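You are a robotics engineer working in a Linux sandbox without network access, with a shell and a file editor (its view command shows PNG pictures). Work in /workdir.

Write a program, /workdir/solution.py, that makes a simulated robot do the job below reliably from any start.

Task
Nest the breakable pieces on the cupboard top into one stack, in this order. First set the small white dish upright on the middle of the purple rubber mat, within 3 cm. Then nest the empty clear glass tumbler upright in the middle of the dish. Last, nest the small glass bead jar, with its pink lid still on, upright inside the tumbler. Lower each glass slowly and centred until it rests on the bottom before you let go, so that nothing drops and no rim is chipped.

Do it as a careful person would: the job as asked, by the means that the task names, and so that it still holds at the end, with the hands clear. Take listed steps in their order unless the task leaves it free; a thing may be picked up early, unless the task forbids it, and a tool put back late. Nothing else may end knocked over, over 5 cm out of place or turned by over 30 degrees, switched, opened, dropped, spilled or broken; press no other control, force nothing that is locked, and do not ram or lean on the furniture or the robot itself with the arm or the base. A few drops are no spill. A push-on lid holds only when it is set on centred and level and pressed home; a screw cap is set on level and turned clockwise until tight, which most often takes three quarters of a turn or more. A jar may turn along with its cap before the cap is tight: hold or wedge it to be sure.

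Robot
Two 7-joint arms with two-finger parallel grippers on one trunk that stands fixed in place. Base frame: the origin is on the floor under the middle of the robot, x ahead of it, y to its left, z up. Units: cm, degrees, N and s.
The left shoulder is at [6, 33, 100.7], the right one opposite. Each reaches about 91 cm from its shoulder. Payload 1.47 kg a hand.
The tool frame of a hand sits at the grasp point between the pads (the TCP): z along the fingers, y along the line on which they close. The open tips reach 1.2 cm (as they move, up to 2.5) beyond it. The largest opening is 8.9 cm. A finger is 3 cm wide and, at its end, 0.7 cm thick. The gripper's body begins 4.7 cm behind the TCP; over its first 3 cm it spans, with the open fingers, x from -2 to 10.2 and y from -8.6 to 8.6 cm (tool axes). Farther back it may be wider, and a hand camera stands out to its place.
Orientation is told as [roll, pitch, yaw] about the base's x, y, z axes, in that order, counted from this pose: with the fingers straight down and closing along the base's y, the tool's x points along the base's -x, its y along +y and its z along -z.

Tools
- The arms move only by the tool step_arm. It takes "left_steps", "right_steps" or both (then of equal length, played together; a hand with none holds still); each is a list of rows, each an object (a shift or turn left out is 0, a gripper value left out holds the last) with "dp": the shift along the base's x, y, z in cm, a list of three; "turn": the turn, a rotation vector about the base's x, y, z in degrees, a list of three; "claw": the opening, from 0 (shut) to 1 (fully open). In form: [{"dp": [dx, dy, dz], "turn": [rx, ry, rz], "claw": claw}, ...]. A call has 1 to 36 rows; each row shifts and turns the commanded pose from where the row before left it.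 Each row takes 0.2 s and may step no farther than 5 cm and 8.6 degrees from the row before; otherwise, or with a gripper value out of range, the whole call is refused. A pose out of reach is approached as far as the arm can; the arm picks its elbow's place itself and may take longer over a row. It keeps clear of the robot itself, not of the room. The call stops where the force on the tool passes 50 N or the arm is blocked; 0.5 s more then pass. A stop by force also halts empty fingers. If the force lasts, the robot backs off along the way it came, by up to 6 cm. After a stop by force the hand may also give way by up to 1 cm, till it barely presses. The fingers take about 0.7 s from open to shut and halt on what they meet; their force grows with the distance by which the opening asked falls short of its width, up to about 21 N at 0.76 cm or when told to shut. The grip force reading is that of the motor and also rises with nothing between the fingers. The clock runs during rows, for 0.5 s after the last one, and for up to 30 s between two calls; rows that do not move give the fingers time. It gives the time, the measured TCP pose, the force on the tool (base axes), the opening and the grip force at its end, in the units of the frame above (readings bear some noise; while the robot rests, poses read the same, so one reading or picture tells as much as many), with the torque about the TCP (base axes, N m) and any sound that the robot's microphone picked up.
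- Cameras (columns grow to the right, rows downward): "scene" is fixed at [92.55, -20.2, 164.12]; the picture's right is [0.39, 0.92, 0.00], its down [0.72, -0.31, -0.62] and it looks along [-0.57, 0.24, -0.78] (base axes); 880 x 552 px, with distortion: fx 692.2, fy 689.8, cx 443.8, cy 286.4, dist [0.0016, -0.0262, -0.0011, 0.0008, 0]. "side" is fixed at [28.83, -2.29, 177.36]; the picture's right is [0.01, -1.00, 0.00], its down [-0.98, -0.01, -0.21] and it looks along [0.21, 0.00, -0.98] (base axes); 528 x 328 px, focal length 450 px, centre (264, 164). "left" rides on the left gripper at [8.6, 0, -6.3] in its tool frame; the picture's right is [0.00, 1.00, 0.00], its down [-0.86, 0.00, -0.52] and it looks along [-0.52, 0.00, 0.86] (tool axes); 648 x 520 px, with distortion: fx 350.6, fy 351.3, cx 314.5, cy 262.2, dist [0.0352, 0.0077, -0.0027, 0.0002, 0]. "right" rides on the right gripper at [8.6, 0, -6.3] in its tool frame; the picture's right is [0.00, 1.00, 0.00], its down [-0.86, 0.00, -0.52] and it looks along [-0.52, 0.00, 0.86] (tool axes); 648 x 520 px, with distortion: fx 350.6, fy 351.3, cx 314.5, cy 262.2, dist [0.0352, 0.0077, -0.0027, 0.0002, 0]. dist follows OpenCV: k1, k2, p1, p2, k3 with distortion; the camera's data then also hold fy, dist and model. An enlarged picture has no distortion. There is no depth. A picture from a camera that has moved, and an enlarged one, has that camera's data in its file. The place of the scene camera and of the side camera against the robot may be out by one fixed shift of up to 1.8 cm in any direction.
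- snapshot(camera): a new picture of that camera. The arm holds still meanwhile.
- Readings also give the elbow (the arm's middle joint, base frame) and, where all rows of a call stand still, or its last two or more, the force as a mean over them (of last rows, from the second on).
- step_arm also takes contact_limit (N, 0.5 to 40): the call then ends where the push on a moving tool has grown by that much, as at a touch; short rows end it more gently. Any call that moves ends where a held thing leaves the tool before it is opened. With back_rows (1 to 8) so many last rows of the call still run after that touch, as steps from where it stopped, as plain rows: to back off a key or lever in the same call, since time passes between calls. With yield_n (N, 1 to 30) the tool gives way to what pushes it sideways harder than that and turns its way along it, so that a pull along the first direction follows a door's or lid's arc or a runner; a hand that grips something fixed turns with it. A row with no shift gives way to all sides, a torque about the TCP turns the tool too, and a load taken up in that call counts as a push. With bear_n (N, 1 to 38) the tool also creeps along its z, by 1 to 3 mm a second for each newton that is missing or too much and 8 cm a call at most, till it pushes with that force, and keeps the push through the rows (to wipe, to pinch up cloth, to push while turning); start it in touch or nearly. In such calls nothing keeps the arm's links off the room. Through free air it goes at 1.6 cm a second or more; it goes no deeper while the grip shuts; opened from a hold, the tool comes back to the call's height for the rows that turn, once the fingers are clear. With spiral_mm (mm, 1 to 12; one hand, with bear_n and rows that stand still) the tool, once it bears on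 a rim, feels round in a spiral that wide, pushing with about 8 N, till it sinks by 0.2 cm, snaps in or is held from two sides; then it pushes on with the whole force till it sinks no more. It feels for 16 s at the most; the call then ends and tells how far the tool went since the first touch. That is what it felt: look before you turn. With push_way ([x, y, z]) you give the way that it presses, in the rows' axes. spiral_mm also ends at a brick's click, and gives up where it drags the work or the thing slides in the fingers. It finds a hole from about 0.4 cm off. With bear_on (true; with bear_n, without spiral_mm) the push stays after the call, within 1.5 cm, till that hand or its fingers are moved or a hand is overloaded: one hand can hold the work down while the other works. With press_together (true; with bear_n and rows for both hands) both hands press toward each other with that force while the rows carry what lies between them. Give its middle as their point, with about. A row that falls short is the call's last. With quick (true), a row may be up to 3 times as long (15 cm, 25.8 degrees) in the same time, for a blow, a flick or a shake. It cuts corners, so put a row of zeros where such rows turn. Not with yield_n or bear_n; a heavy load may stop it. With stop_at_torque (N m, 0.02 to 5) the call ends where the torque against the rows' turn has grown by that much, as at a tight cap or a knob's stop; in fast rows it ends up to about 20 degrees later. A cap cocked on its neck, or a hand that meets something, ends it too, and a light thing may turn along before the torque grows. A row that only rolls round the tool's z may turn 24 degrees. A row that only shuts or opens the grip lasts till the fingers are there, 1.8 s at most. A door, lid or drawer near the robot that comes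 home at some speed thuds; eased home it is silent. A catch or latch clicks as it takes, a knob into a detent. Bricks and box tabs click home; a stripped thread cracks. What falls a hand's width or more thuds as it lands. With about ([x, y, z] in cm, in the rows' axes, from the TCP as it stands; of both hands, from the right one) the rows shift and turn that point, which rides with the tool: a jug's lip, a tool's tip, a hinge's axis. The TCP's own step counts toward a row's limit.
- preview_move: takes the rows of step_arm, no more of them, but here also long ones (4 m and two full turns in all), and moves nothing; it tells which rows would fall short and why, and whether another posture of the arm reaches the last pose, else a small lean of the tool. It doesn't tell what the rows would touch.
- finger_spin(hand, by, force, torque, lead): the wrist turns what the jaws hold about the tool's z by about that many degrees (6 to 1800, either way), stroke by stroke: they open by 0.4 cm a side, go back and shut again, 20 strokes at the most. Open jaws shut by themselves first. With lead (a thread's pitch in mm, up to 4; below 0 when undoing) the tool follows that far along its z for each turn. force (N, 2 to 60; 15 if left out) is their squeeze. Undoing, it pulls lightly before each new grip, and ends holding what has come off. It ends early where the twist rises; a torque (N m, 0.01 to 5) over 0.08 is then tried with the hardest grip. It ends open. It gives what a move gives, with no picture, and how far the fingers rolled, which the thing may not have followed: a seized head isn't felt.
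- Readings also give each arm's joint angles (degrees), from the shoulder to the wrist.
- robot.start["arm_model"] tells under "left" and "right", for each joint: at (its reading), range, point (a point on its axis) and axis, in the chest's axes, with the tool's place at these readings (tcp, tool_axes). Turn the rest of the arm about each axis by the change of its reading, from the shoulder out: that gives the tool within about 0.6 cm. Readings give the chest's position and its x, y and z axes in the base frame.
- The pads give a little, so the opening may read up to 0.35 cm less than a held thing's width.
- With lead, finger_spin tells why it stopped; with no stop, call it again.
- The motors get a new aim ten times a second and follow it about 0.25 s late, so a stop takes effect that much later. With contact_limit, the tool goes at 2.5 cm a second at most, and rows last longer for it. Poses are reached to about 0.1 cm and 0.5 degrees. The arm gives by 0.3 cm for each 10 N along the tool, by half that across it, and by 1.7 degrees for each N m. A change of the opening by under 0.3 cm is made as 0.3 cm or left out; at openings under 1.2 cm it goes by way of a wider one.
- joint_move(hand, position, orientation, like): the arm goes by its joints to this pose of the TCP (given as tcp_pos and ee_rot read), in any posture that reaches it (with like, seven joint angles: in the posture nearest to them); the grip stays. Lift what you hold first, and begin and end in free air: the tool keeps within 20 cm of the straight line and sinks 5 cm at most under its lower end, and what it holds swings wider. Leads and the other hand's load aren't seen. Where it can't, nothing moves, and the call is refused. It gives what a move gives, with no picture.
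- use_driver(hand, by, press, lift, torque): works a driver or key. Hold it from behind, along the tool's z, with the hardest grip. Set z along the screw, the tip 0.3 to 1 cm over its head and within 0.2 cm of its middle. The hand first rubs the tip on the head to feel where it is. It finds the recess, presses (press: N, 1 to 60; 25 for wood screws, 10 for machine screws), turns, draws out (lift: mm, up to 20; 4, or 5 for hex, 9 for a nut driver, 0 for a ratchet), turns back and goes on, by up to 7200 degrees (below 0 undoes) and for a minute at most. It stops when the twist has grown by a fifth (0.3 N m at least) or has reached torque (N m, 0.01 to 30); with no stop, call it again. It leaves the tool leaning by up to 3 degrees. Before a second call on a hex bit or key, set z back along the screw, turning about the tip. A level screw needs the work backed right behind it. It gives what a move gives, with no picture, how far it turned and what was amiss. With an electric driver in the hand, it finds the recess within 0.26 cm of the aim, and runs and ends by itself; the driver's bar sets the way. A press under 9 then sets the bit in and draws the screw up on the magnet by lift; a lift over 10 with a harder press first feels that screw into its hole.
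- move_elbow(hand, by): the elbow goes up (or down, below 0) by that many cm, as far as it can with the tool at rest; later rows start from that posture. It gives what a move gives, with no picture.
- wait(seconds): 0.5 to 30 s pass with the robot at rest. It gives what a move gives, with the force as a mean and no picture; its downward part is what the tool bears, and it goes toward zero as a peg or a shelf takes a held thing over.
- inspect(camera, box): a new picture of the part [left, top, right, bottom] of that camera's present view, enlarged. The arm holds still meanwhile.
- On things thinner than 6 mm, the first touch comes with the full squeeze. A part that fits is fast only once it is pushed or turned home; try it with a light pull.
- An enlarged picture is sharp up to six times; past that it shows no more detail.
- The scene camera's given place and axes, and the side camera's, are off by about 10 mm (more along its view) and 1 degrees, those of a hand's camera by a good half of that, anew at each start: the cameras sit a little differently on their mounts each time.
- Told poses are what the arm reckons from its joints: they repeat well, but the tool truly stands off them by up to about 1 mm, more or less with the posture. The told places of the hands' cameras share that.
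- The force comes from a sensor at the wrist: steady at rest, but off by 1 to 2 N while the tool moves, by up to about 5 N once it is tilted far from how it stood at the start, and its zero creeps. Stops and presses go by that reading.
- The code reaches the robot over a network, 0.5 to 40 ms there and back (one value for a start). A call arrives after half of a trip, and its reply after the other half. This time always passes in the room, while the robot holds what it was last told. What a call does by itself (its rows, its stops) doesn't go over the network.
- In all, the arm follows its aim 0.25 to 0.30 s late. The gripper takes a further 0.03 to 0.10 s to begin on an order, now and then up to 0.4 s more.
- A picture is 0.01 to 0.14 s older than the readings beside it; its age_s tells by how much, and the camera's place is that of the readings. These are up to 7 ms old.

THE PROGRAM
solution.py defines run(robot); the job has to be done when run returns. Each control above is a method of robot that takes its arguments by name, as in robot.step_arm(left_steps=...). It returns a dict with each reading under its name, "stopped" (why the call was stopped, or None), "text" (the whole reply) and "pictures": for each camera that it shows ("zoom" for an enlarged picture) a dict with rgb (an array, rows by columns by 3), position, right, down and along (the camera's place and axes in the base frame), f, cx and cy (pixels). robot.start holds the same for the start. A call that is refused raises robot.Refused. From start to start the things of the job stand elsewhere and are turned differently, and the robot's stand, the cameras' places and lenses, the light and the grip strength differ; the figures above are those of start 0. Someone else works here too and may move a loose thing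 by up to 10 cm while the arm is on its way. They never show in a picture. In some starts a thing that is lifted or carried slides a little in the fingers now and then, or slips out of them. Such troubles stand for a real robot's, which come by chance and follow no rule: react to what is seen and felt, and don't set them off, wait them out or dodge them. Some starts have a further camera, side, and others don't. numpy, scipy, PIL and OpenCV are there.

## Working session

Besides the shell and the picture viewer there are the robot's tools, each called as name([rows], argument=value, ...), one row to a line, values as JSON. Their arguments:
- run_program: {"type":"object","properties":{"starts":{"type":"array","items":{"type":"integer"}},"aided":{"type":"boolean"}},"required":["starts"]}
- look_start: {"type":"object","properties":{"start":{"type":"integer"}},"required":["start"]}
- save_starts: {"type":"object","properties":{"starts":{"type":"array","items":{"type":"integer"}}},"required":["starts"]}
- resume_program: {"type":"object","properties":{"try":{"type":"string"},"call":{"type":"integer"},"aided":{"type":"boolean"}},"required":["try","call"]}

Start 0 reads:
clock: 0.0
left_tcp_pos: [36.81, 13.46, 118.95]
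left_ee_rot: [0.1, 0.0, 0.1]
left_force: [0.0, 0.0, 0.0]
left_ft_torque: [0.0, 0.0, 0.0]
left_width: 8.89
left_finger_force: 0.0
left_joint angles: [49.4, -17.7, -12.8, 97.4, -4.0, 99.8, -143.4]
left_elbow: [4.3, 36.8, 130.19]
right_tcp_pos: [34.26, -19.04, 119.03]
right_ee_rot: [0.0, 0.0, 0.1]
right_force: [0.0, 0.0, 0.0]
right_ft_torque: [0.0, 0.0, 0.0]
right_width: 8.89
right_finger_force: 0.0
right_joint angles: [70.9, -31.5, -27.5, 104.1, -14.4, 104.0, -136.6]
right_elbow: [4.59, -44.51, 128.1]
chest position: [-0.01, -0.0, 100.71]
chest axes: [[1.0, 0.0002, 0.0], [-0.0002, 1.0, 0.0], [0.0, 0.0, 1.0]]
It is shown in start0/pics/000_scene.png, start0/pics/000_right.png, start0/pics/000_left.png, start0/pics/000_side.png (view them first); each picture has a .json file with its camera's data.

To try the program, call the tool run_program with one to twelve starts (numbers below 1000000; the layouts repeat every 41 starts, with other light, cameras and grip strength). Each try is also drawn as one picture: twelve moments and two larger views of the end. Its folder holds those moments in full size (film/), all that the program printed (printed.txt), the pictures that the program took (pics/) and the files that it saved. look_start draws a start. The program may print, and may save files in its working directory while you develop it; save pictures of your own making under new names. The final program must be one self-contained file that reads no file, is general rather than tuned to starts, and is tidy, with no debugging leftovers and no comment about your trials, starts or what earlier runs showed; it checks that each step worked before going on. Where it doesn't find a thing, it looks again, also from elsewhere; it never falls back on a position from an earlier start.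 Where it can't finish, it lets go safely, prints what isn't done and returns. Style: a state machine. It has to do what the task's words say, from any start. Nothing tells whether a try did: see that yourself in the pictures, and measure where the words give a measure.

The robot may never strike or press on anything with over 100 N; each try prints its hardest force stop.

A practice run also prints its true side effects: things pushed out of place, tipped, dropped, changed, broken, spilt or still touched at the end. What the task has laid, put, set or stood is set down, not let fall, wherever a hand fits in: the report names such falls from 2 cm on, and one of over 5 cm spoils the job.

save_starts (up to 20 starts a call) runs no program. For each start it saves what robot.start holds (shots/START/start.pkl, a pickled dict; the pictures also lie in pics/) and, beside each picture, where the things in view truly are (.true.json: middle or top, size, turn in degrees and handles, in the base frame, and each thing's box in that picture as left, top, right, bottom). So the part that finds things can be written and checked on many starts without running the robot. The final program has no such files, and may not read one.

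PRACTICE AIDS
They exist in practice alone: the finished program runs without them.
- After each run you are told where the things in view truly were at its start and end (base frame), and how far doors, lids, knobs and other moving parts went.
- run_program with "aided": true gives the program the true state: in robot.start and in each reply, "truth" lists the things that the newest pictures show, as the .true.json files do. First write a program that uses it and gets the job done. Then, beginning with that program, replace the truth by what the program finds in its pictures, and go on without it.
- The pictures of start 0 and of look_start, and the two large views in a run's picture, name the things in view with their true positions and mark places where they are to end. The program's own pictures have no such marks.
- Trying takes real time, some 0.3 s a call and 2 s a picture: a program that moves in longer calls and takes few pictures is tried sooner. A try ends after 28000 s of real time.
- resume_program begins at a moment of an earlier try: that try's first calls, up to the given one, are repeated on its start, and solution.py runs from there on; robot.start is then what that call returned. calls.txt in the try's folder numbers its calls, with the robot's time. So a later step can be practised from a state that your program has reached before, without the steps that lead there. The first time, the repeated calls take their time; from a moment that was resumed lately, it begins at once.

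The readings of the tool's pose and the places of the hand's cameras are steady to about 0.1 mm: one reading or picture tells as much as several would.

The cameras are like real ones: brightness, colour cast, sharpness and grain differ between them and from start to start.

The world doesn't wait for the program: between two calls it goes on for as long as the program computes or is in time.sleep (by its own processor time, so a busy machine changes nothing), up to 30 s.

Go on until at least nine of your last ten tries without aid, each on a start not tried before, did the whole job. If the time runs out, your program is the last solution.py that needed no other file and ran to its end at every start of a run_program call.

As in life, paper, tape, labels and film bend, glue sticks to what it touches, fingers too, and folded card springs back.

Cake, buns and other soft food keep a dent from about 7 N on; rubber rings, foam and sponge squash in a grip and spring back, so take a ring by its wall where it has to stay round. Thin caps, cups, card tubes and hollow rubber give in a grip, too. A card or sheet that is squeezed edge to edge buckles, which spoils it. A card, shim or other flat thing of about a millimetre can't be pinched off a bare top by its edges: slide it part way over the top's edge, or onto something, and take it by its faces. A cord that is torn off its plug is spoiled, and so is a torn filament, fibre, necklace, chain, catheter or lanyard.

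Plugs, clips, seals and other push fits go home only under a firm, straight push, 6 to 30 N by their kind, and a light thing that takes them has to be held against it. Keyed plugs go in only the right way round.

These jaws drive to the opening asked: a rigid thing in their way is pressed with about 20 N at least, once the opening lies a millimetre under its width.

```bash
cd /workdir; ls -laR . | head -50; for f in start0/pics/*.json; do echo $f; cat $f; echo; done; nproc; python3 -c "import cv2, scipy, numpy; print(cv2.__version__, scipy.__version__, numpy.__version__)"; python3 --version
```

```text
.:
total 16
drwxr-xr-x  4 agent agent 4096 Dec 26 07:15 .
drwxr-xr-x 22 root  root  4096 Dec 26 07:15 ..
drwxr-xr-x  2 agent agent 4096 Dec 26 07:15 pics
drwxr-xr-x  3 agent agent 4096 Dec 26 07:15 start0

./pics:
total 8
drwxr-xr-x 2 agent agent 4096 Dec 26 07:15 .
drwxr-xr-x 4 agent agent 4096 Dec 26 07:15 ..

./start0:
total 12
drwxr-xr-x 3 agent agent 4096 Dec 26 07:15 .
drwxr-xr-x 4 agent agent 4096 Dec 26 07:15 ..
drwxr-xr-x 2 agent agent 4096 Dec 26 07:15 pics

./start0/pics:
total 1644
drwxr-xr-x 2 agent agent   4096 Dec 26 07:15 .
drwxr-xr-x 3 agent agent   4096 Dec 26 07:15 ..
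-rw-r--r-- 1 agent agent    271 Jan  1  1970 000_left.json
-rw-r--r-- 1 agent agent 431139 Jan  1  1970 000_left.png
-rw-r--r-- 1 agent agent    272 Jan  1  1970 000_right.json
-rw-r--r-- 1 agent agent 437359 Jan  1  1970 000_right.png
-rw-r--r-- 1 agent agent    274 Jan  1  1970 000_scene.json
-rw-r--r-- 1 agent agent 524211 Jan  1  1970 000_scene.png
-rw-r--r-- 1 agent agent    193 Jan  1  1970 000_side.json
-rw-r--r-- 1 agent agent 262023 Jan  1  1970 000_side.png
start0/pics/000_left.json
{"position": [28.18, 13.39, 125.28], "right": [-0.0013, 1.0, 0.0012], "down": [0.8564, 0.0005, 0.5164], "along": [0.5164, 0.0017, -0.8564], "f": 350.6, "cx": 314.5, "cy": 262.2, "fy": 351.3, "dist": [0.0352, 0.0077, -0.0027, 0.0002, 0], "model": "radial", "age_s": 0.051}
start0/pics/000_right.json
{"position": [25.64, -18.97, 125.32], "right": [-0.0005, 1.0, 0.0004], "down": [0.8566, 0.0002, 0.5159], "along": [0.5159, 0.0007, -0.8566], "f": 350.6, "cx": 314.5, "cy": 262.2, "fy": 351.3, "dist": [0.0352, 0.0077, -0.0027, 0.0002, 0], "model": "radial", "age_s": 0.042}
start0/pics/000_scene.json
{"position": [92.55, -20.2, 164.12], "right": [0.3922, 0.9199, 0.0], "down": [0.7214, -0.3076, -0.6205], "along": [-0.5708, 0.2434, -0.7842], "f": 692.2, "cx": 443.8, "cy": 286.4, "fy": 689.8, "dist": [0.0016, -0.0262, -0.0011, 0.0008, 0], "model": "radial", "age_s": 0.086}
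start0/pics/000_side.json
{"position": [28.83, -2.29, 177.36], "right": [0.0074, -1.0, 0.0], "down": [-0.9769, -0.0072, -0.2137], "along": [0.2136, 0.0016, -0.9769], "f": 449.6, "cx": 264.0, "cy": 164.0, "age_s": 0.068}
2
4.12.0 1.16.1 2.3.5
Python 3.13.15
```

View /workdir/start0/pics/000_scene.png

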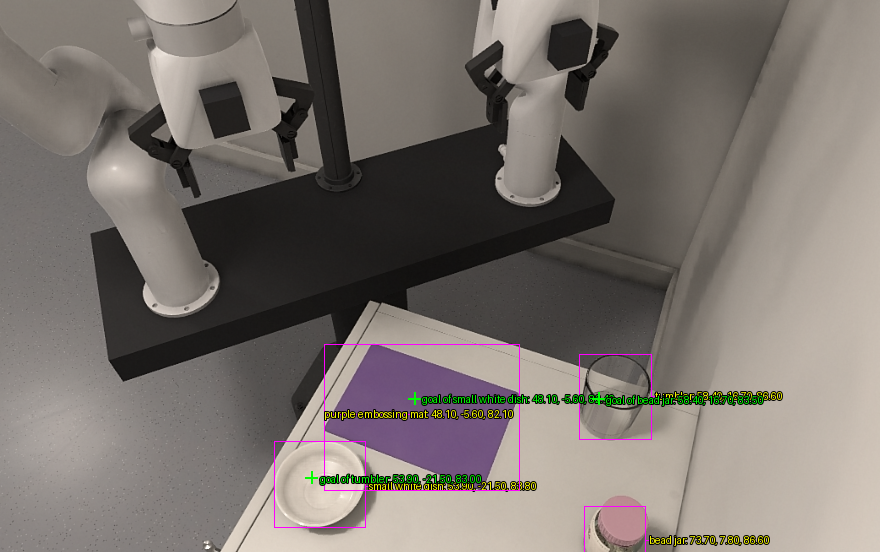

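View /workdir/start0/pics/000_right.png

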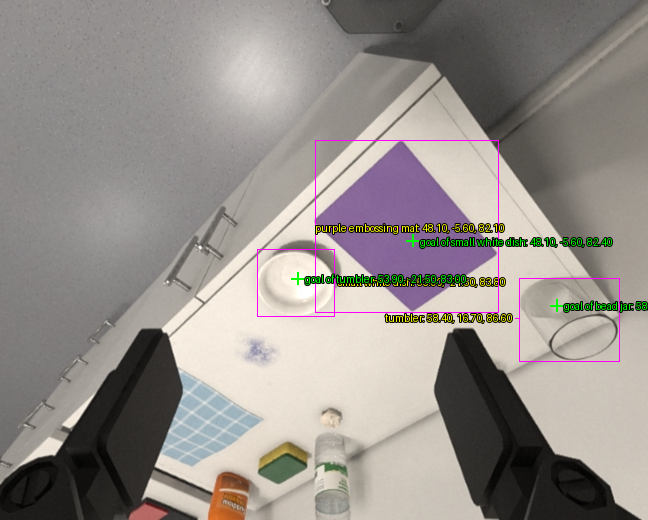

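View /workdir/start0/pics/000_left.png

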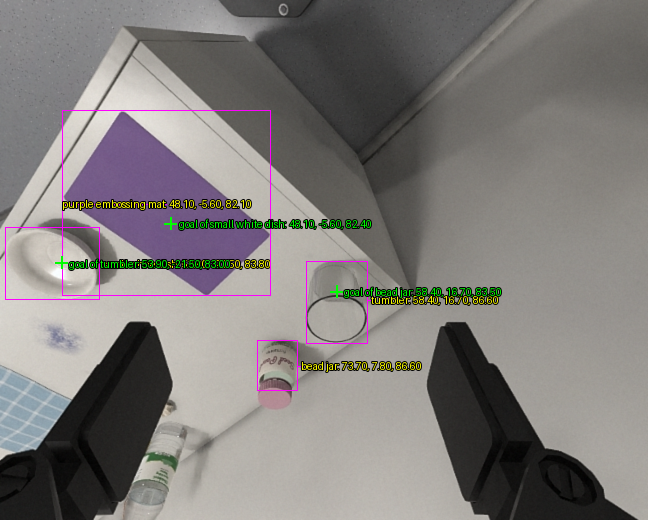

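View /workdir/start0/pics/000_side.png

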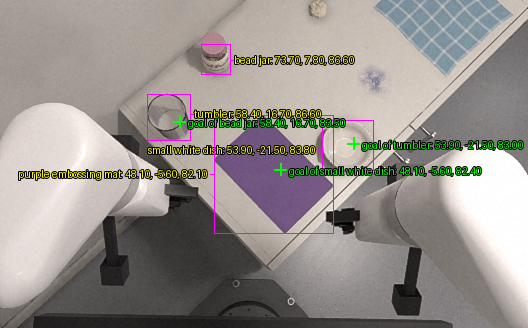

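save_starts(starts=[0,1,2,3,4,5,6,7,8,9,10,11,12,13,14,15,16,17,18,19])

```text
shots/0: start.pkl, pics/000_scene.true.json, pics/000_right.true.json, pics/000_left.true.json, pics/000_side.true.json
shots/1: start.pkl, pics/000_scene.true.json, pics/000_right.true.json, pics/000_left.true.json, pics/000_side.true.json
shots/2: start.pkl, pics/000_scene.true.json, pics/000_right.true.json, pics/000_left.true.json, pics/000_side.true.json
shots/3: start.pkl, pics/000_scene.true.json, pics/000_right.true.json, pics/000_left.true.json, pics/000_side.true.json
shots/4: start.pkl, pics/000_scene.true.json, pics/000_right.true.json, pics/000_left.true.json, pics/000_side.true.json
shots/5: start.pkl, pics/000_scene.true.json, pics/000_right.true.json, pics/000_left.true.json, pics/000_side.true.json
shots/6: start.pkl, pics/000_scene.true.json, pics/000_right.true.json, pics/000_left.true.json, pics/000_side.true.json
shots/7: start.pkl, pics/000_scene.true.json, pics/000_right.true.json, pics/000_left.true.json, pics/000_side.true.json
shots/8: start.pkl, pics/000_scene.true.json, pics/000_right.true.json, pics/000_left.true.json, pics/000_side.true.json
shots/9: start.pkl, pics/000_scene.true.json, pics/000_right.true.json, pics/000_left.true.json, pics/000_side.true.json
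shots/10: start.pkl, pics/000_scene.true.json, pics/000_right.true.json, pics/000_left.true.json, pics/000_side.true.json
shots/11: start.pkl, pics/000_scene.true.json, pics/000_right.true.json, pics/000_left.true.json, pics/000_side.true.json
shots/12: start.pkl, pics/000_scene.true.json, pics/000_right.true.json, pics/000_left.true.json, pics/000_side.true.json
shots/13: start.pkl, pics/000_scene.true.json, pics/000_right.true.json, pics/000_left.true.json, pics/000_side.true.json
shots/14: start.pkl, pics/000_scene.true.json, pics/000_right.true.json, pics/000_left.true.json, pics/000_side.true.json
shots/15: start.pkl, pics/000_scene.true.json, pics/000_right.true.json, pics/000_left.true.json, pics/000_side.true.json
shots/16: start.pkl, pics/000_scene.true.json, pics/000_right.true.json, pics/000_left.true.json, pics/000_side.true.json
shots/17: start.pkl, pics/000_scene.true.json, pics/000_right.true.json, pics/000_left.true.json, pics/000_side.true.json
shots/18: start.pkl, pics/000_scene.true.json, pics/000_right.true.json, pics/000_left.true.json, pics/000_side.true.json
shots/19: start.pkl, pics/000_scene.true.json, pics/000_right.true.json, pics/000_left.true.json, pics/000_side.true.json
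```

```bash
cd /workdir; ls shots/0 shots/0/pics; cat shots/0/pics/000_scene.true.json; echo; cat shots/0/pics/000_right.true.json; echo; python3 -c "
import pickle
d=pickle.load(open('shots/0/start.pkl','rb'))
for k,v in d.items():
    if k=='pictures':
        for c,p in v.items(): print(c,{a:(b if a!='rgb' else b.shape) for a,b in p.items()})
    else: print(k,repr(v))
"
```

```text
shots/0:
pics
start.pkl

shots/0/pics:
000_left.json
000_left.png
000_left.true.json
000_right.json
000_right.png
000_right.true.json
000_scene.json
000_scene.png
000_scene.true.json
000_side.json
000_side.png
000_side.true.json
{"time_s": 0.0, "things": [{"name": "small white dish", "centre": [53.9, -21.5, 83.8], "size": [11.0, 10.7, 3.6], "yaw": 75.0, "tilt": 0, "foot_top_z": [82.0, 85.6], "box": [274, 441, 365, 527]}, {"name": "purple embossing mat", "centre": [48.1, -5.6, 82.1], "size": [15.2, 22.6, 0.1], "yaw": -45.0, "tilt": 0, "foot_top_z": [82.0, 82.1], "box": [324, 344, 519, 490]}, {"name": "tumbler", "centre": [58.4, 16.7, 86.6], "size": [8.0, 7.8, 9.2], "yaw": 86.0, "tilt": 0, "foot_top_z": [82.0, 91.2], "box": [579, 354, 651, 439]}, {"name": "bead jar", "centre": [73.7, 7.8, 86.6], "size": [6.0, 6.0, 9.3], "yaw": -83.0, "tilt": 0, "foot_top_z": [82.0, 91.3], "box": [584, 506, 645, 572]}]}
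{"time_s": 0.0, "things": [{"name": "small white dish", "centre": [53.9, -21.5, 83.8], "size": [11.0, 10.7, 3.6], "yaw": 75.0, "tilt": 0, "foot_top_z": [82.0, 85.6], "box": [257, 249, 334, 316]}, {"name": "purple embossing mat", "centre": [48.1, -5.6, 82.1], "size": [15.2, 22.6, 0.1], "yaw": -45.0, "tilt": 0, "foot_top_z": [82.0, 82.1], "box": [315, 140, 498, 312]}, {"name": "tumbler", "centre": [58.4, 16.7, 86.6], "size": [8.0, 7.8, 9.2], "yaw": 86.0, "tilt": 0, "foot_top_z": [82.0, 91.2], "box": [519, 278, 619, 361]}, {"name": "bead jar", "centre": [73.7, 7.8, 86.6], "size": [6.0, 6.0, 9.3], "yaw": -83.0, "tilt": 0, "foot_top_z": [82.0, 91.3]}]}
stopped None
text 'clock: 0.0\nleft_tcp_pos: [36.81, 13.46, 118.95]\nleft_ee_rot: [0.1, 0.0, 0.1]\nleft_force: [0.0, 0.0, 0.0]\nleft_ft_torque: [0.0, 0.0, 0.0]\nleft_width: 8.89\nleft_finger_force: 0.0\nleft_joint angles: [49.4, -17.7, -12.8, 97.4, -4.0, 99.8, -143.4]\nleft_elbow: [4.3, 36.8, 130.19]\nright_tcp_pos: [34.26, -19.04, 119.03]\nright_ee_rot: [0.0, 0.0, 0.1]\nright_force: [0.0, 0.0, 0.0]\nright_ft_torque: [0.0, 0.0, 0.0]\nright_width: 8.89\nright_finger_force: 0.0\nright_joint angles: [70.9, -31.5, -27.5, 104.1, -14.4, 104.0, -136.6]\nright_elbow: [4.59, -44.51, 128.1]\nchest position: [-0.01, -0.0, 100.71]\nchest axes: [[1.0, 0.0002, 0.0], [-0.0002, 1.0, 0.0], [0.0, 0.0, 1.0]]'
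clock 0.0
left_tcp_pos [36.81, 13.46, 118.95]
left_ee_rot [0.1, 0.0, 0.1]
left_force [0.0, 0.0, 0.0]
left_ft_torque [0.0, 0.0, 0.0]
left_width 8.89
left_finger_force 0.0
left_joint angles [49.4, -17.7, -12.8, 97.4, -4.0, 99.8, -143.4]
left_elbow [4.3, 36.8, 130.19]
right_tcp_pos [34.26, -19.04, 119.03]
right_ee_rot [0.0, 0.0, 0.1]
right_force [0.0, 0.0, 0.0]
right_ft_torque [0.0, 0.0, 0.0]
right_width 8.89
right_finger_force 0.0
right_joint angles [70.9, -31.5, -27.5, 104.1, -14.4, 104.0, -136.6]
right_elbow [4.59, -44.51, 128.1]
chest position [-0.01, -0.0, 100.71]
chest axes [[1.0, 0.0002, 0.0], [-0.0002, 1.0, 0.0], [0.0, 0.0, 1.0]]
scene {'position': array([ 92.55, -20.2 , 164.12]), 'right': array([0.3922, 0.9199, 0.    ]), 'down': array([ 0.7214, -0.3076, -0.6205]), 'along': array([-0.5708,  0.2434, -0.7842]), 'f': 692.2, 'cx': 443.8, 'cy': 286.4, 'fy': 689.8, 'dist': array([ 0.0016, -0.0262, -0.0011,  0.0008,  0.    ]), 'model': 'radial', 'age_s': 0.086, 'rgb': (552, 880, 3)}
right {'position': array([ 25.64, -18.97, 125.32]), 'right': array([-5.e-04,  1.e+00,  4.e-04]), 'down': array([8.566e-01, 2.000e-04, 5.159e-01]), 'along': array([ 5.159e-01,  7.000e-04, -8.566e-01]), 'f': 350.6, 'cx': 314.5, 'cy': 262.2, 'fy': 351.3, 'dist': array([ 0.0352,  0.0077, -0.0027,  0.0002,  0.    ]), 'model': 'radial', 'age_s': 0.042, 'rgb': (520, 648, 3)}
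left {'position': array([ 28.18,  13.39, 125.28]), 'right': array([-0.0013,  1.    ,  0.0012]), 'down': array([8.564e-01, 5.000e-04, 5.164e-01]), 'along': array([ 0.5164,  0.0017, -0.8564]), 'f': 350.6, 'cx': 314.5, 'cy': 262.2, 'fy': 351.3, 'dist': array([ 0.0352,  0.0077, -0.0027,  0.0002,  0.    ]), 'model': 'radial', 'age_s': 0.051, 'rgb': (520, 648, 3)}
side {'position': array([ 28.83,  -2.29, 177.36]), 'right': array([ 0.0074, -1.    ,  0.    ]), 'down': array([-0.9769, -0.0072, -0.2137]), 'along': array([ 0.2136,  0.0016, -0.9769]), 'f': 449.6, 'cx': 264.0, 'cy': 164.0, 'age_s': 0.068, 'rgb': (328, 528, 3)}
arm_model {'left': {'at': [49.4, -17.66, -12.84, 97.43, -3.99, 99.81, -143.44], 'range': [[-175.0, 175.0], [-116.0, 118.0], [-175.0, 175.0], [-3.0, 181.0], [-175.0, 175.0], [-95.0, 178.0], [-175.0, 175.0]], 'point': [[6.0, 33.0, 0.0], [6.0, 33.0, 0.0], [0.21, 39.75, 27.92], [4.27, 36.81, 29.47], [30.67, 17.95, 42.92], [30.67, 17.95, 42.92], [36.79, 13.45, 33.22]], 'axis': [[0.0, 0.0, -1.0], [0.7592, 0.6508, 0.0], [0.1975, -0.2304, -0.9529], [0.6024, 0.7954, -0.0674], [-0.7924, 0.5857, -0.1701], [0.5942, 0.8043, 0.0012], [-0.0005, -0.0011, 1.0]], 'slides': [False, False, False, False, False, False, False], 'tcp': [36.8, 13.46, 18.24], 'tool_axes': [[-1.0, -0.0017, -0.0005], [-0.0017, 1.0, 0.0011], [0.0005, 0.0011, -1.0]]}, 'right': {'at': [70.85, -31.46, -27.46, 104.09, -14.35, 103.97, -136.63], 'range': [[-175.0, 175.0], [-116.0, 118.0], [-175.0, 175.0], [-3.0, 181.0], [-175.0, 175.0], [-95.0, 178.0], [-175.0, 175.0]], 'point': [[6.0, -33.0, 0.0], [6.0, -33.0, 0.0], [0.98, -47.45, 24.99], [4.57, -44.49, 27.42], [28.72, -24.29, 42.98], [28.72, -24.29, 42.98], [34.24, -19.06, 33.29]], 'axis': [[0.0, 0.0, 1.0], [-0.9447, 0.328, 0.0], [-0.1712, -0.4931, 0.853], [-0.7093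, 0.6626, 0.2406], [0.7049, 0.6669, 0.2416], [-0.6873, 0.7264, 0.0001], [0.0, 0.0001, -1.0]], 'slides': [False, False, False, False, False, False, False], 'tcp': [34.24, -19.06, 18.31], 'tool_axes': [[-1.0, -0.0008, 0.0], [-0.0008, 1.0, 0.0001], [0.0, 0.0001, -1.0]]}}
```

save_starts(starts=[20,21,22,23,24,25,26,27,28,29])

```text
shots/20: start.pkl, pics/000_scene.true.json, pics/000_right.true.json, pics/000_left.true.json, pics/000_side.true.json
shots/21: start.pkl, pics/000_scene.true.json, pics/000_right.true.json, pics/000_left.true.json, pics/000_side.true.json
shots/22: start.pkl, pics/000_scene.true.json, pics/000_right.true.json, pics/000_left.true.json, pics/000_side.true.json
shots/23: start.pkl, pics/000_scene.true.json, pics/000_right.true.json, pics/000_left.true.json, pics/000_side.true.json
shots/24: start.pkl, pics/000_scene.true.json, pics/000_right.true.json, pics/000_left.true.json, pics/000_side.true.json
shots/25: start.pkl, pics/000_scene.true.json, pics/000_right.true.json, pics/000_left.true.json, pics/000_side.true.json
shots/26: start.pkl, pics/000_scene.true.json, pics/000_right.true.json, pics/000_left.true.json, pics/000_side.true.json
shots/27: start.pkl, pics/000_scene.true.json, pics/000_right.true.json, pics/000_left.true.json, pics/000_side.true.json
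shots/28: start.pkl, pics/000_scene.true.json, pics/000_right.true.json, pics/000_left.true.json, pics/000_side.true.json
shots/29: start.pkl, pics/000_scene.true.json, pics/000_right.true.json, pics/000_left.true.json, pics/000_side.true.json
```

```bash
cd /workdir; mkdir -p dev; cat > dev/list.py <<'E'
import pickle, json, glob, os, sys
import numpy as np
for s in sorted(map(int, os.listdir('shots'))):
    d=pickle.load(open(f'shots/{s}/start.pkl','rb'))
    T={}
    for f in glob.glob(f'shots/{s}/pics/*.true.json'):
        for t in json.load(open(f))['things']: T[t['name']]=t
    print(s, list(d['pictures']), d['left_tcp_pos'], d['right_tcp_pos'], d['left_ee_rot'], d['chest position'], d['pictures']['scene']['position'])
    for n,t in sorted(T.items()): print('    ',n,t['centre'],t['size'],t['yaw'],t['tilt'],t['foot_top_z'])
E
python3 dev/list.py
```

```text
0 ['scene', 'right', 'left', 'side'] [36.81, 13.46, 118.95] [34.26, -19.04, 119.03] [0.1, 0.0, 0.1] [-0.01, -0.0, 100.71] [ 92.55 -20.2  164.12]
     bead jar [73.7, 7.8, 86.6] [6.0, 6.0, 9.3] -83.0 0 [82.0, 91.3]
     purple embossing mat [48.1, -5.6, 82.1] [15.2, 22.6, 0.1] -45.0 0 [82.0, 82.1]
     small white dish [53.9, -21.5, 83.8] [11.0, 10.7, 3.6] 75.0 0 [82.0, 85.6]
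     tumbler [58.4, 16.7, 86.6] [8.0, 7.8, 9.2] 86.0 0 [82.0, 91.2]
1 ['scene', 'right', 'left', 'side'] [35.22, 17.11, 119.31] [36.57, -13.98, 113.47] [0.0, 0.0, 0.0] [-0.01, 0.0, 100.71] [ 79.83 -39.11 164.82]
     bead jar [86.1, 11.3, 86.6] [6.0, 6.0, 9.3] -169.0 0 [82.0, 91.3]
     purple embossing mat [47.9, 8.1, 82.1] [15.2, 22.6, 0.1] -50.0 0 [82.0, 82.1]
     small white dish [76.2, -6.8, 83.8] [11.0, 10.7, 3.6] -30.0 0 [82.0, 85.6]
     tumbler [67.8, 23.5, 86.6] [8.0, 7.8, 9.2] -135.0 0 [82.0, 91.2]
2 ['scene', 'right', 'left', 'side'] [35.75, 15.89, 120.54] [37.26, -12.07, 123.04] [-0.1, 0.0, 0.0] [-0.0, 0.01, 100.71] [ 62.82 -52.14 156.83]
     bead jar [91.4, 13.2, 86.6] [6.0, 6.0, 9.3] -33.0 0 [82.0, 91.3]
     purple embossing mat [56.6, 3.1, 82.1] [15.2, 22.6, 0.1] -111.0 0 [82.0, 82.1]
     small white dish [69.1, -16.8, 83.8] [11.0, 10.7, 3.6] -25.0 0 [82.0, 85.6]
     tumbler [73.0, 24.6, 86.6] [8.0, 7.8, 9.2] 33.0 0 [82.0, 91.2]
3 ['scene', 'right', 'left', 'side'] [34.54, 18.54, 114.73] [36.09, -15.16, 121.25] [-0.1, -0.1, 0.1] [0.01, -0.01, 100.69] [ 91.16 -60.25 142.18]
     bead jar [79.4, -20.1, 86.6] [6.0, 6.0, 9.3] 63.0 0 [82.0, 91.3]
     purple embossing mat [49.8, 9.9, 82.1] [15.2, 22.6, 0.1] -63.0 0 [82.0, 82.1]
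     small white dish [72.8, -4.2, 83.8] [11.0, 10.7, 3.6] -56.0 0 [82.0, 85.6]
     tumbler [75.4, 13.4, 86.6] [8.0, 7.8, 9.2] -93.0 0 [82.0, 91.2]
4 ['scene', 'right', 'left', 'side'] [34.89, 17.75, 113.84] [35.16, -17.18, 118.88] [0.0, 0.0, 0.0] [-0.01, 0.0, 100.7] [ 78.96 -48.28 164.95]
     bead jar [67.1, -8.1, 86.6] [6.0, 6.0, 9.3] 0.0 0 [82.0, 91.3]
     bead jar lid [67.1, -8.1, 90.9] [5.1, 5.1, 1.5] 0.0 0 [90.1, 91.6]
     purple embossing mat [52.5, 2.5, 82.1] [15.2, 22.6, 0.1] 41.0 0 [82.0, 82.1]
     small white dish [79.1, -20.1, 83.8] [11.0, 10.7, 3.6] -23.0 0 [82.0, 85.6]
     tumbler [81.5, 23.8, 86.6] [8.0, 7.8, 9.2] -19.0 0 [82.0, 91.2]
5 ['scene', 'right', 'left', 'side'] [34.77, 18.05, 120.29] [35.22, -17.32, 118.93] [0.1, 0.0, 0.1] [-0.01, 0.0, 100.7] [ 98.05 -34.44 152.76]
     bead jar [71.6, 0.4, 86.6] [6.0, 6.0, 9.3] 8.0 0 [82.0, 91.3]
     purple embossing mat [52.0, 1.6, 82.1] [15.2, 22.6, 0.1] -30.0 0 [82.0, 82.1]
     small white dish [69.4, -15.8, 83.8] [11.0, 10.7, 3.6] 45.0 0 [82.0, 85.6]
     tumbler [68.7, 13.2, 86.6] [8.0, 7.8, 9.2] -99.0 0 [82.0, 91.2]
6 ['scene', 'right', 'left', 'side'] [35.52, 16.54, 121.15] [37.01, -12.73, 117.56] [0.0, 0.0, 0.0] [0.01, 0.0, 100.69] [119.74 -32.27 154.31]
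     bead jar [93.9, -15.8, 86.6] [6.0, 6.0, 9.3] 50.0 0 [82.0, 91.3]
     purple embossing mat [56.7, 6.0, 82.1] [15.2, 22.6, 0.1] 149.0 0 [82.0, 82.1]
     small white dish [75.7, -9.0, 83.8] [11.0, 10.7, 3.6] 69.0 0 [82.0, 85.6]
     tumbler [78.1, 18.0, 86.6] [8.0, 7.8, 9.2] 103.0 0 [82.0, 91.2]
7 ['scene', 'right', 'left', 'side'] [35.7, 16.13, 121.26] [33.6, -62.04, 115.01] [0.0, 0.0, 0.1] [0.0, 0.0, 100.69] [ 33.74 -65.63 179.5 ]
     bead jar [84.6, -2.0, 86.6] [6.0, 6.0, 9.3] -80.0 0 [82.0, 91.3]
     purple embossing mat [51.8, -0.1, 82.1] [15.2, 22.6, 0.1] 46.0 0 [82.0, 82.1]
     small white dish [74.7, -25.6, 83.8] [11.0, 10.7, 3.6] -136.0 0 [82.0, 85.6]
     tumbler [77.8, 13.3, 86.6] [8.0, 7.8, 9.2] -25.0 0 [82.0, 91.2]
8 ['scene', 'right', 'left', 'side'] [32.02, 33.37, 118.31] [32.02, -0.96, 119.79] [-0.1, 0.1, -0.1] [0.01, 0.0, 100.7] [ 97.99  -9.54 152.29]
     bead jar [71.8, 46.6, 86.6] [6.0, 6.0, 9.3] -69.0 0 [82.0, 91.3]
     purple embossing mat [38.3, 12.2, 82.1] [15.2, 22.6, 0.1] -101.0 0 [82.0, 82.1]
     small white dish [65.3, 13.0, 83.8] [11.0, 10.7, 3.6] -139.0 0 [82.0, 85.6]
     tumbler [44.0, 26.9, 86.6] [8.0, 7.8, 9.2] -96.0 0 [82.0, 91.2]
9 ['scene', 'right', 'left', 'side'] [36.49, 14.23, 117.89] [36.33, -14.5, 118.12] [0.0, 0.0, 0.0] [-0.0, -0.0, 100.71] [ 84.31 -85.86 185.05]
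     bead jar [81.5, 13.2, 86.6] [6.0, 6.0, 9.3] -93.0 0 [82.0, 91.3]
     purple embossing mat [55.3, 10.8, 82.1] [15.2, 22.6, 0.1] 106.0 0 [82.0, 82.1]
     small white dish [74.1, -28.8, 83.8] [11.0, 10.7, 3.6] 71.0 0 [82.0, 85.6]
     tumbler [86.8, 2.0, 86.6] [8.0, 7.8, 9.2] 45.0 0 [82.0, 91.2]
10 ['scene', 'right', 'left', 'side'] [35.59, 16.34, 114.4] [36.87, -13.14, 116.02] [0.0, 0.0, 0.0] [-0.0, -0.0, 100.71] [123.67 -53.55 175.72]
     bead jar [58.2, 6.4, 86.6] [6.0, 6.0, 9.3] -119.0 0 [82.0, 91.3]
     bead jar lid [58.2, 6.4, 90.9] [5.1, 5.1, 1.5] -119.0 0 [90.1, 91.6]
     purple embossing mat [46.9, -2.3, 82.1] [15.2, 22.6, 0.1] 45.0 0 [82.0, 82.1]
     small white dish [64.9, -23.5, 83.8] [11.0, 10.7, 3.6] 137.0 0 [82.0, 85.6]
     tumbler [68.0, 14.3, 86.6] [8.0, 7.8, 9.2] -122.0 0 [82.0, 91.2]
11 ['scene', 'right', 'left', 'side'] [34.58, 18.36, 113.16] [38.49, -7.21, 119.21] [0.0, 0.0, 0.0] [-0.0, 0.01, 100.71] [ 78.95 -30.4  162.46]
     bead jar [87.0, 8.5, 86.6] [6.0, 6.0, 9.3] -41.0 0 [82.0, 91.3]
     purple embossing mat [54.2, 6.8, 82.1] [15.2, 22.6, 0.1] 145.0 0 [82.0, 82.1]
     small white dish [74.8, -2.1, 83.8] [11.0, 10.7, 3.6] -48.0 0 [82.0, 85.6]
     tumbler [66.6, 26.7, 86.6] [8.0, 7.8, 9.2] 143.0 0 [82.0, 91.2]
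12 ['scene', 'right', 'left', 'side'] [37.74, 10.53, 112.67] [34.77, -17.9, 120.78] [-0.1, 0.0, 0.1] [0.01, -0.02, 100.7] [113.21 -39.58 149.43]
     bead jar [83.9, -8.5, 86.6] [6.0, 6.0, 9.3] -37.0 0 [82.0, 91.3]
     purple embossing mat [59.2, -2.2, 82.1] [15.2, 22.6, 0.1] 175.0 0 [82.0, 82.1]
     small white dish [75.3, -21.1, 83.8] [11.0, 10.7, 3.6] -76.0 0 [82.0, 85.6]
     tumbler [76.1, 14.7, 86.6] [8.0, 7.8, 9.2] 5.0 0 [82.0, 91.2]
13 ['scene', 'right', 'left', 'side'] [36.24, 15.0, 118.63] [36.41, -14.23, 118.42] [0.0, -0.1, 0.1] [-0.0, 0.01, 100.7] [106.16 -30.6  160.25]
     bead jar [80.8, -18.1, 86.6] [6.0, 6.0, 9.3] 77.0 0 [82.0, 91.3]
     purple embossing mat [64.2, 10.3, 82.1] [15.2, 22.6, 0.1] 56.0 0 [82.0, 82.1]
     small white dish [84.9, -2.8, 83.8] [11.0, 10.7, 3.6] -161.0 0 [82.0, 85.6]
     tumbler [86.3, 17.2, 86.6] [8.0, 7.8, 9.2] 161.0 0 [82.0, 91.2]
14 ['scene', 'right', 'left', 'side'] [34.55, 18.43, 121.79] [46.42, -65.07, 112.6] [-0.1, 0.0, -0.1] [-0.0, 0.0, 100.7] [103.69 -64.05 166.03]
     bead jar [82.6, -5.8, 86.6] [6.0, 6.0, 9.3] -96.0 0 [82.0, 91.3]
     purple embossing mat [52.0, 5.4, 82.1] [15.2, 22.6, 0.1] -37.0 0 [82.0, 82.1]
     small white dish [67.7, -7.7, 83.8] [11.0, 10.7, 3.6] 142.0 0 [82.0, 85.6]
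     tumbler [69.6, 24.1, 86.6] [8.0, 7.8, 9.2] -162.0 0 [82.0, 91.2]
15 ['scene', 'right', 'left', 'side'] [36.02, 15.27, 121.96] [37.3, -11.92, 120.54] [0.0, 0.0, 0.1] [-0.0, 0.01, 100.69] [ 74.11 -29.93 163.04]
     bead jar [78.7, 5.7, 86.6] [6.0, 6.0, 9.3] 49.0 0 [82.0, 91.3]
     purple embossing mat [45.3, 10.5, 82.1] [15.2, 22.6, 0.1] 135.0 0 [82.0, 82.1]
     small white dish [61.2, -9.1, 83.8] [11.0, 10.7, 3.6] 31.0 0 [82.0, 85.6]
     tumbler [69.9, 13.2, 86.6] [8.0, 7.8, 9.2] -73.0 0 [82.0, 91.2]
16 ['scene', 'right', 'left', 'side'] [35.32, 16.89, 121.64] [36.03, -15.42, 119.81] [-0.1, 0.0, 0.0] [-0.01, -0.0, 100.73] [120.4  -84.62 159.65]
     bead jar [89.8, -17.8, 86.6] [6.0, 6.0, 9.3] 130.0 0 [82.0, 91.3]
     purple embossing mat [58.1, -0.3, 82.1] [15.2, 22.6, 0.1] 137.0 0 [82.0, 82.1]
     small white dish [68.4, -18.3, 83.8] [11.0, 10.7, 3.6] -140.0 0 [82.0, 85.6]
     tumbler [72.8, 26.4, 86.6] [8.0, 7.8, 9.2] -8.0 0 [82.0, 91.2]
17 ['scene', 'right', 'left', 'side'] [32.94, 21.18, 115.27] [47.38, -63.85, 116.32] [0.0, -0.2, -0.2] [0.01, 0.01, 100.7] [106.13 -43.34 182.33]
     bead jar [82.2, 7.4, 86.6] [6.0, 6.0, 9.3] 8.0 0 [82.0, 91.3]
     purple embossing mat [55.2, 13.7, 82.1] [15.2, 22.6, 0.1] 28.0 0 [82.0, 82.1]
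     small white dish [78.7, -15.5, 83.8] [11.0, 10.7, 3.6] -113.0 0 [82.0, 85.6]
     tumbler [78.1, 29.4, 86.6] [8.0, 7.8, 9.2] -34.0 0 [82.0, 91.2]
18 ['scene', 'right', 'left', 'side'] [38.7, 5.94, 120.61] [33.3, -20.55, 121.41] [0.0, 0.0, 0.0] [-0.01, 0.0, 100.7] [103.11 -35.35 164.93]
     bead jar [68.9, -2.0, 86.6] [6.0, 6.0, 9.3] -153.0 0 [82.0, 91.3]
     bead jar lid [68.9, -2.0, 90.9] [5.1, 5.1, 1.5] -153.0 0 [90.1, 91.6]
     purple embossing mat [55.3, -19.8, 82.1] [15.2, 22.6, 0.1] 49.0 0 [82.0, 82.1]
     small white dish [75.9, -29.8, 83.8] [11.0, 10.7, 3.6] 104.0 0 [82.0, 85.6]
     tumbler [75.5, 6.0, 86.6] [8.0, 7.8, 9.2] 131.0 0 [82.0, 91.2]
19 ['scene', 'right', 'left', 'side'] [33.32, 20.55, 120.3] [46.5, -65.0, 113.81] [0.0, 0.0, 0.0] [-0.01, 0.01, 100.7] [125.83 -28.38 167.93]
     bead jar [87.7, 3.8, 86.6] [6.0, 6.0, 9.3] 28.0 0 [82.0, 91.3]
     purple embossing mat [63.6, 11.5, 82.1] [15.2, 22.6, 0.1] 30.0 0 [82.0, 82.1]
     small white dish [75.9, -8.9, 83.8] [11.0, 10.7, 3.6] 37.0 0 [82.0, 85.6]
     tumbler [80.8, 20.2, 86.6] [8.0, 7.8, 9.2] 127.0 0 [82.0, 91.2]
20 ['scene', 'right', 'left', 'side'] [35.92, 15.58, 117.78] [36.83, -13.28, 117.95] [0.0, 0.1, 0.0] [0.0, -0.0, 100.72] [101.51 -17.77 169.12]
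     bead jar [85.6, -15.1, 86.6] [6.0, 6.0, 9.3] -29.0 0 [82.0, 91.3]
     purple embossing mat [44.1, 5.7, 82.1] [15.2, 22.6, 0.1] -123.0 0 [82.0, 82.1]
     small white dish [77.0, -1.8, 83.8] [11.0, 10.7, 3.6] -100.0 0 [82.0, 85.6]
     tumbler [64.1, 9.4, 86.6] [8.0, 7.8, 9.2] -92.0 0 [82.0, 91.2]
21 ['scene', 'right', 'left', 'side'] [34.63, 18.24, 122.12] [47.05, -64.3, 112.87] [0.0, 0.0, 0.0] [-0.01, -0.01, 100.7] [104.53 -56.44 170.08]
     bead jar [76.9, 17.8, 86.6] [6.0, 6.0, 9.3] -70.0 0 [82.0, 91.3]
     purple embossing mat [46.2, 3.5, 82.1] [15.2, 22.6, 0.1] -71.0 0 [82.0, 82.1]
     small white dish [67.4, -12.4, 83.8] [11.0, 10.7, 3.6] -10.0 0 [82.0, 85.6]
     tumbler [58.0, 20.2, 86.6] [8.0, 7.8, 9.2] 64.0 0 [82.0, 91.2]
22 ['scene', 'right', 'left', 'side'] [35.63, 29.53, 115.61] [37.6, -10.95, 122.55] [-0.1, -0.1, 0.1] [0.0, 0.01, 100.69] [ 74.53 -78.62 162.05]
     bead jar [75.8, 22.9, 86.6] [6.0, 6.0, 9.3] -158.0 0 [82.0, 91.3]
     purple embossing mat [55.2, 8.5, 82.1] [15.2, 22.6, 0.1] -45.0 0 [82.0, 82.1]
     small white dish [58.5, -7.6, 83.8] [11.0, 10.7, 3.6] 129.0 0 [82.0, 85.6]
     tumbler [66.9, 31.3, 86.6] [8.0, 7.8, 9.2] -27.0 0 [82.0, 91.2]
23 ['scene', 'right', 'left', 'side'] [37.88, 9.97, 119.96] [34.85, -17.98, 121.77] [0.0, 0.0, 0.0] [-0.01, 0.0, 100.7] [114.22 -80.29 167.27]
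     bead jar [71.3, 11.6, 86.6] [6.0, 6.0, 9.3] 25.0 0 [82.0, 91.3]
     bead jar lid [71.3, 11.6, 90.9] [5.1, 5.1, 1.5] 25.0 0 [90.1, 91.6]
     purple embossing mat [45.0, 7.6, 82.1] [15.2, 22.6, 0.1] -133.0 0 [82.0, 82.1]
     small white dish [71.1, -24.7, 83.8] [11.0, 10.7, 3.6] 113.0 0 [82.0, 85.6]
     tumbler [80.9, 2.0, 86.6] [8.0, 7.8, 9.2] -70.0 0 [82.0, 91.2]
24 ['scene', 'right', 'left', 'side'] [35.03, 17.46, 123.04] [36.42, -59.08, 114.31] [0.0, 0.0, 0.0] [0.01, -0.01, 100.69] [117.43 -97.47 169.01]
     bead jar [86.3, 5.7, 86.6] [6.0, 6.0, 9.3] 107.0 0 [82.0, 91.3]
     purple embossing mat [64.1, 4.0, 82.1] [15.2, 22.6, 0.1] -125.0 0 [82.0, 82.1]
     small white dish [71.6, -17.3, 83.8] [11.0, 10.7, 3.6] -52.0 0 [82.0, 85.6]
     tumbler [75.3, 21.6, 86.6] [8.0, 7.8, 9.2] 113.0 0 [82.0, 91.2]
25 ['scene', 'right', 'left', 'side'] [37.89, 9.59, 115.36] [35.52, -16.35, 117.8] [-0.1, 0.0, 0.0] [-0.0, -0.02, 100.69] [ 70.67 -50.47 164.85]
     bead jar [92.1, -15.3, 86.6] [6.0, 6.0, 9.3] -151.0 0 [82.0, 91.3]
     purple embossing mat [61.9, -1.6, 82.1] [15.2, 22.6, 0.1] 134.0 0 [82.0, 82.1]
     small white dish [75.3, -17.6, 83.8] [11.0, 10.7, 3.6] 12.0 0 [82.0, 85.6]
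     tumbler [86.5, 8.0, 86.6] [8.0, 7.8, 9.2] -147.0 0 [82.0, 91.2]
26 ['scene', 'right', 'left', 'side'] [33.42, 20.43, 113.33] [36.04, -15.3, 115.34] [0.1, 0.0, 0.0] [-0.01, -0.0, 100.71] [ 97.03 -34.46 155.32]
     bead jar [90.1, 9.1, 86.6] [6.0, 6.0, 9.3] 76.0 0 [82.0, 91.3]
     purple embossing mat [58.7, 5.0, 82.1] [15.2, 22.6, 0.1] -45.0 0 [82.0, 82.1]
     small white dish [66.4, -10.9, 83.8] [11.0, 10.7, 3.6] 162.0 0 [82.0, 85.6]
     tumbler [76.2, 23.5, 86.6] [8.0, 7.8, 9.2] 171.0 0 [82.0, 91.2]
27 ['scene', 'right', 'left', 'side'] [33.93, 19.48, 113.63] [37.78, -10.27, 122.11] [0.0, 0.0, -0.1] [0.02, 0.01, 100.69] [130.23 -71.8  157.44]
     bead jar [88.6, 6.7, 86.6] [6.0, 6.0, 9.3] 109.0 0 [82.0, 91.3]
     purple embossing mat [67.8, 5.2, 82.1] [15.2, 22.6, 0.1] 38.0 0 [82.0, 82.1]
     small white dish [78.6, -17.8, 83.8] [11.0, 10.7, 3.6] 36.0 0 [82.0, 85.6]
     tumbler [74.2, 20.0, 86.6] [8.0, 7.8, 9.2] 21.0 0 [82.0, 91.2]
28 ['scene', 'right', 'left', 'side'] [37.36, 11.81, 117.28] [31.01, -64.25, 116.22] [0.0, 0.0, 0.0] [0.0, 0.0, 100.71] [ 89.52 -82.77 155.81]
     bead jar [79.1, -6.3, 86.6] [6.0, 6.0, 9.3] 144.0 0 [82.0, 91.3]
     purple embossing mat [52.0, -4.2, 82.1] [15.2, 22.6, 0.1] -129.0 0 [82.0, 82.1]
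     small white dish [68.1, -37.0, 83.8] [11.0, 10.7, 3.6] 69.0 0 [82.0, 85.6]
     tumbler [71.1, 12.0, 86.6] [8.0, 7.8, 9.2] 116.0 0 [82.0, 91.2]
29 ['scene', 'right', 'left', 'side'] [39.14, -0.81, 115.18] [6.85, -73.04, 113.15] [0.0, 0.0, 0.0] [0.01, 0.01, 100.69] [  48.96 -104.64  162.44]
     bead jar [65.4, -63.5, 86.6] [6.0, 6.0, 9.3] -45.0 0 [82.0, 91.3]
     purple embossing mat [34.7, -28.8, 82.1] [15.2, 22.6, 0.1] 37.0 0 [82.0, 82.1]
     small white dish [27.8, -64.4, 83.8] [11.0, 10.7, 3.6] 140.0 0 [82.0, 85.6]
     tumbler [59.5, -44.0, 86.6] [8.0, 7.8, 9.2] 163.0 0 [82.0, 91.2]
```

```bash
cd /workdir; cat > dev/mont.py <<'E'
import pickle, sys, cv2, numpy as np
cam=sys.argv[1]; starts=list(map(int,sys.argv[3:]))
ims=[]
for s in starts:
    d=pickle.load(open(f'shots/{s}/start.pkl','rb'))
    im=d['pictures'][cam]['rgb'][:,:,::-1].copy()
    im=cv2.resize(im,(500,int(500*im.shape[0]/im.shape[1])),interpolation=cv2.INTER_AREA)
    cv2.putText(im,str(s),(5,20),0,0.7,(0,255,0),2)
    ims.append(im)
while len(ims)%4: ims.append(ims[0]*0)
cv2.imwrite(sys.argv[2],np.vstack([np.hstack(ims[i:i+4]) for i in range(0,len(ims),4)]))
E
python3 dev/mont.py scene dev/m1.png $(seq 1 16); python3 dev/mont.py side dev/m2.png $(seq 14 29)
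```

```text
(no output)
```

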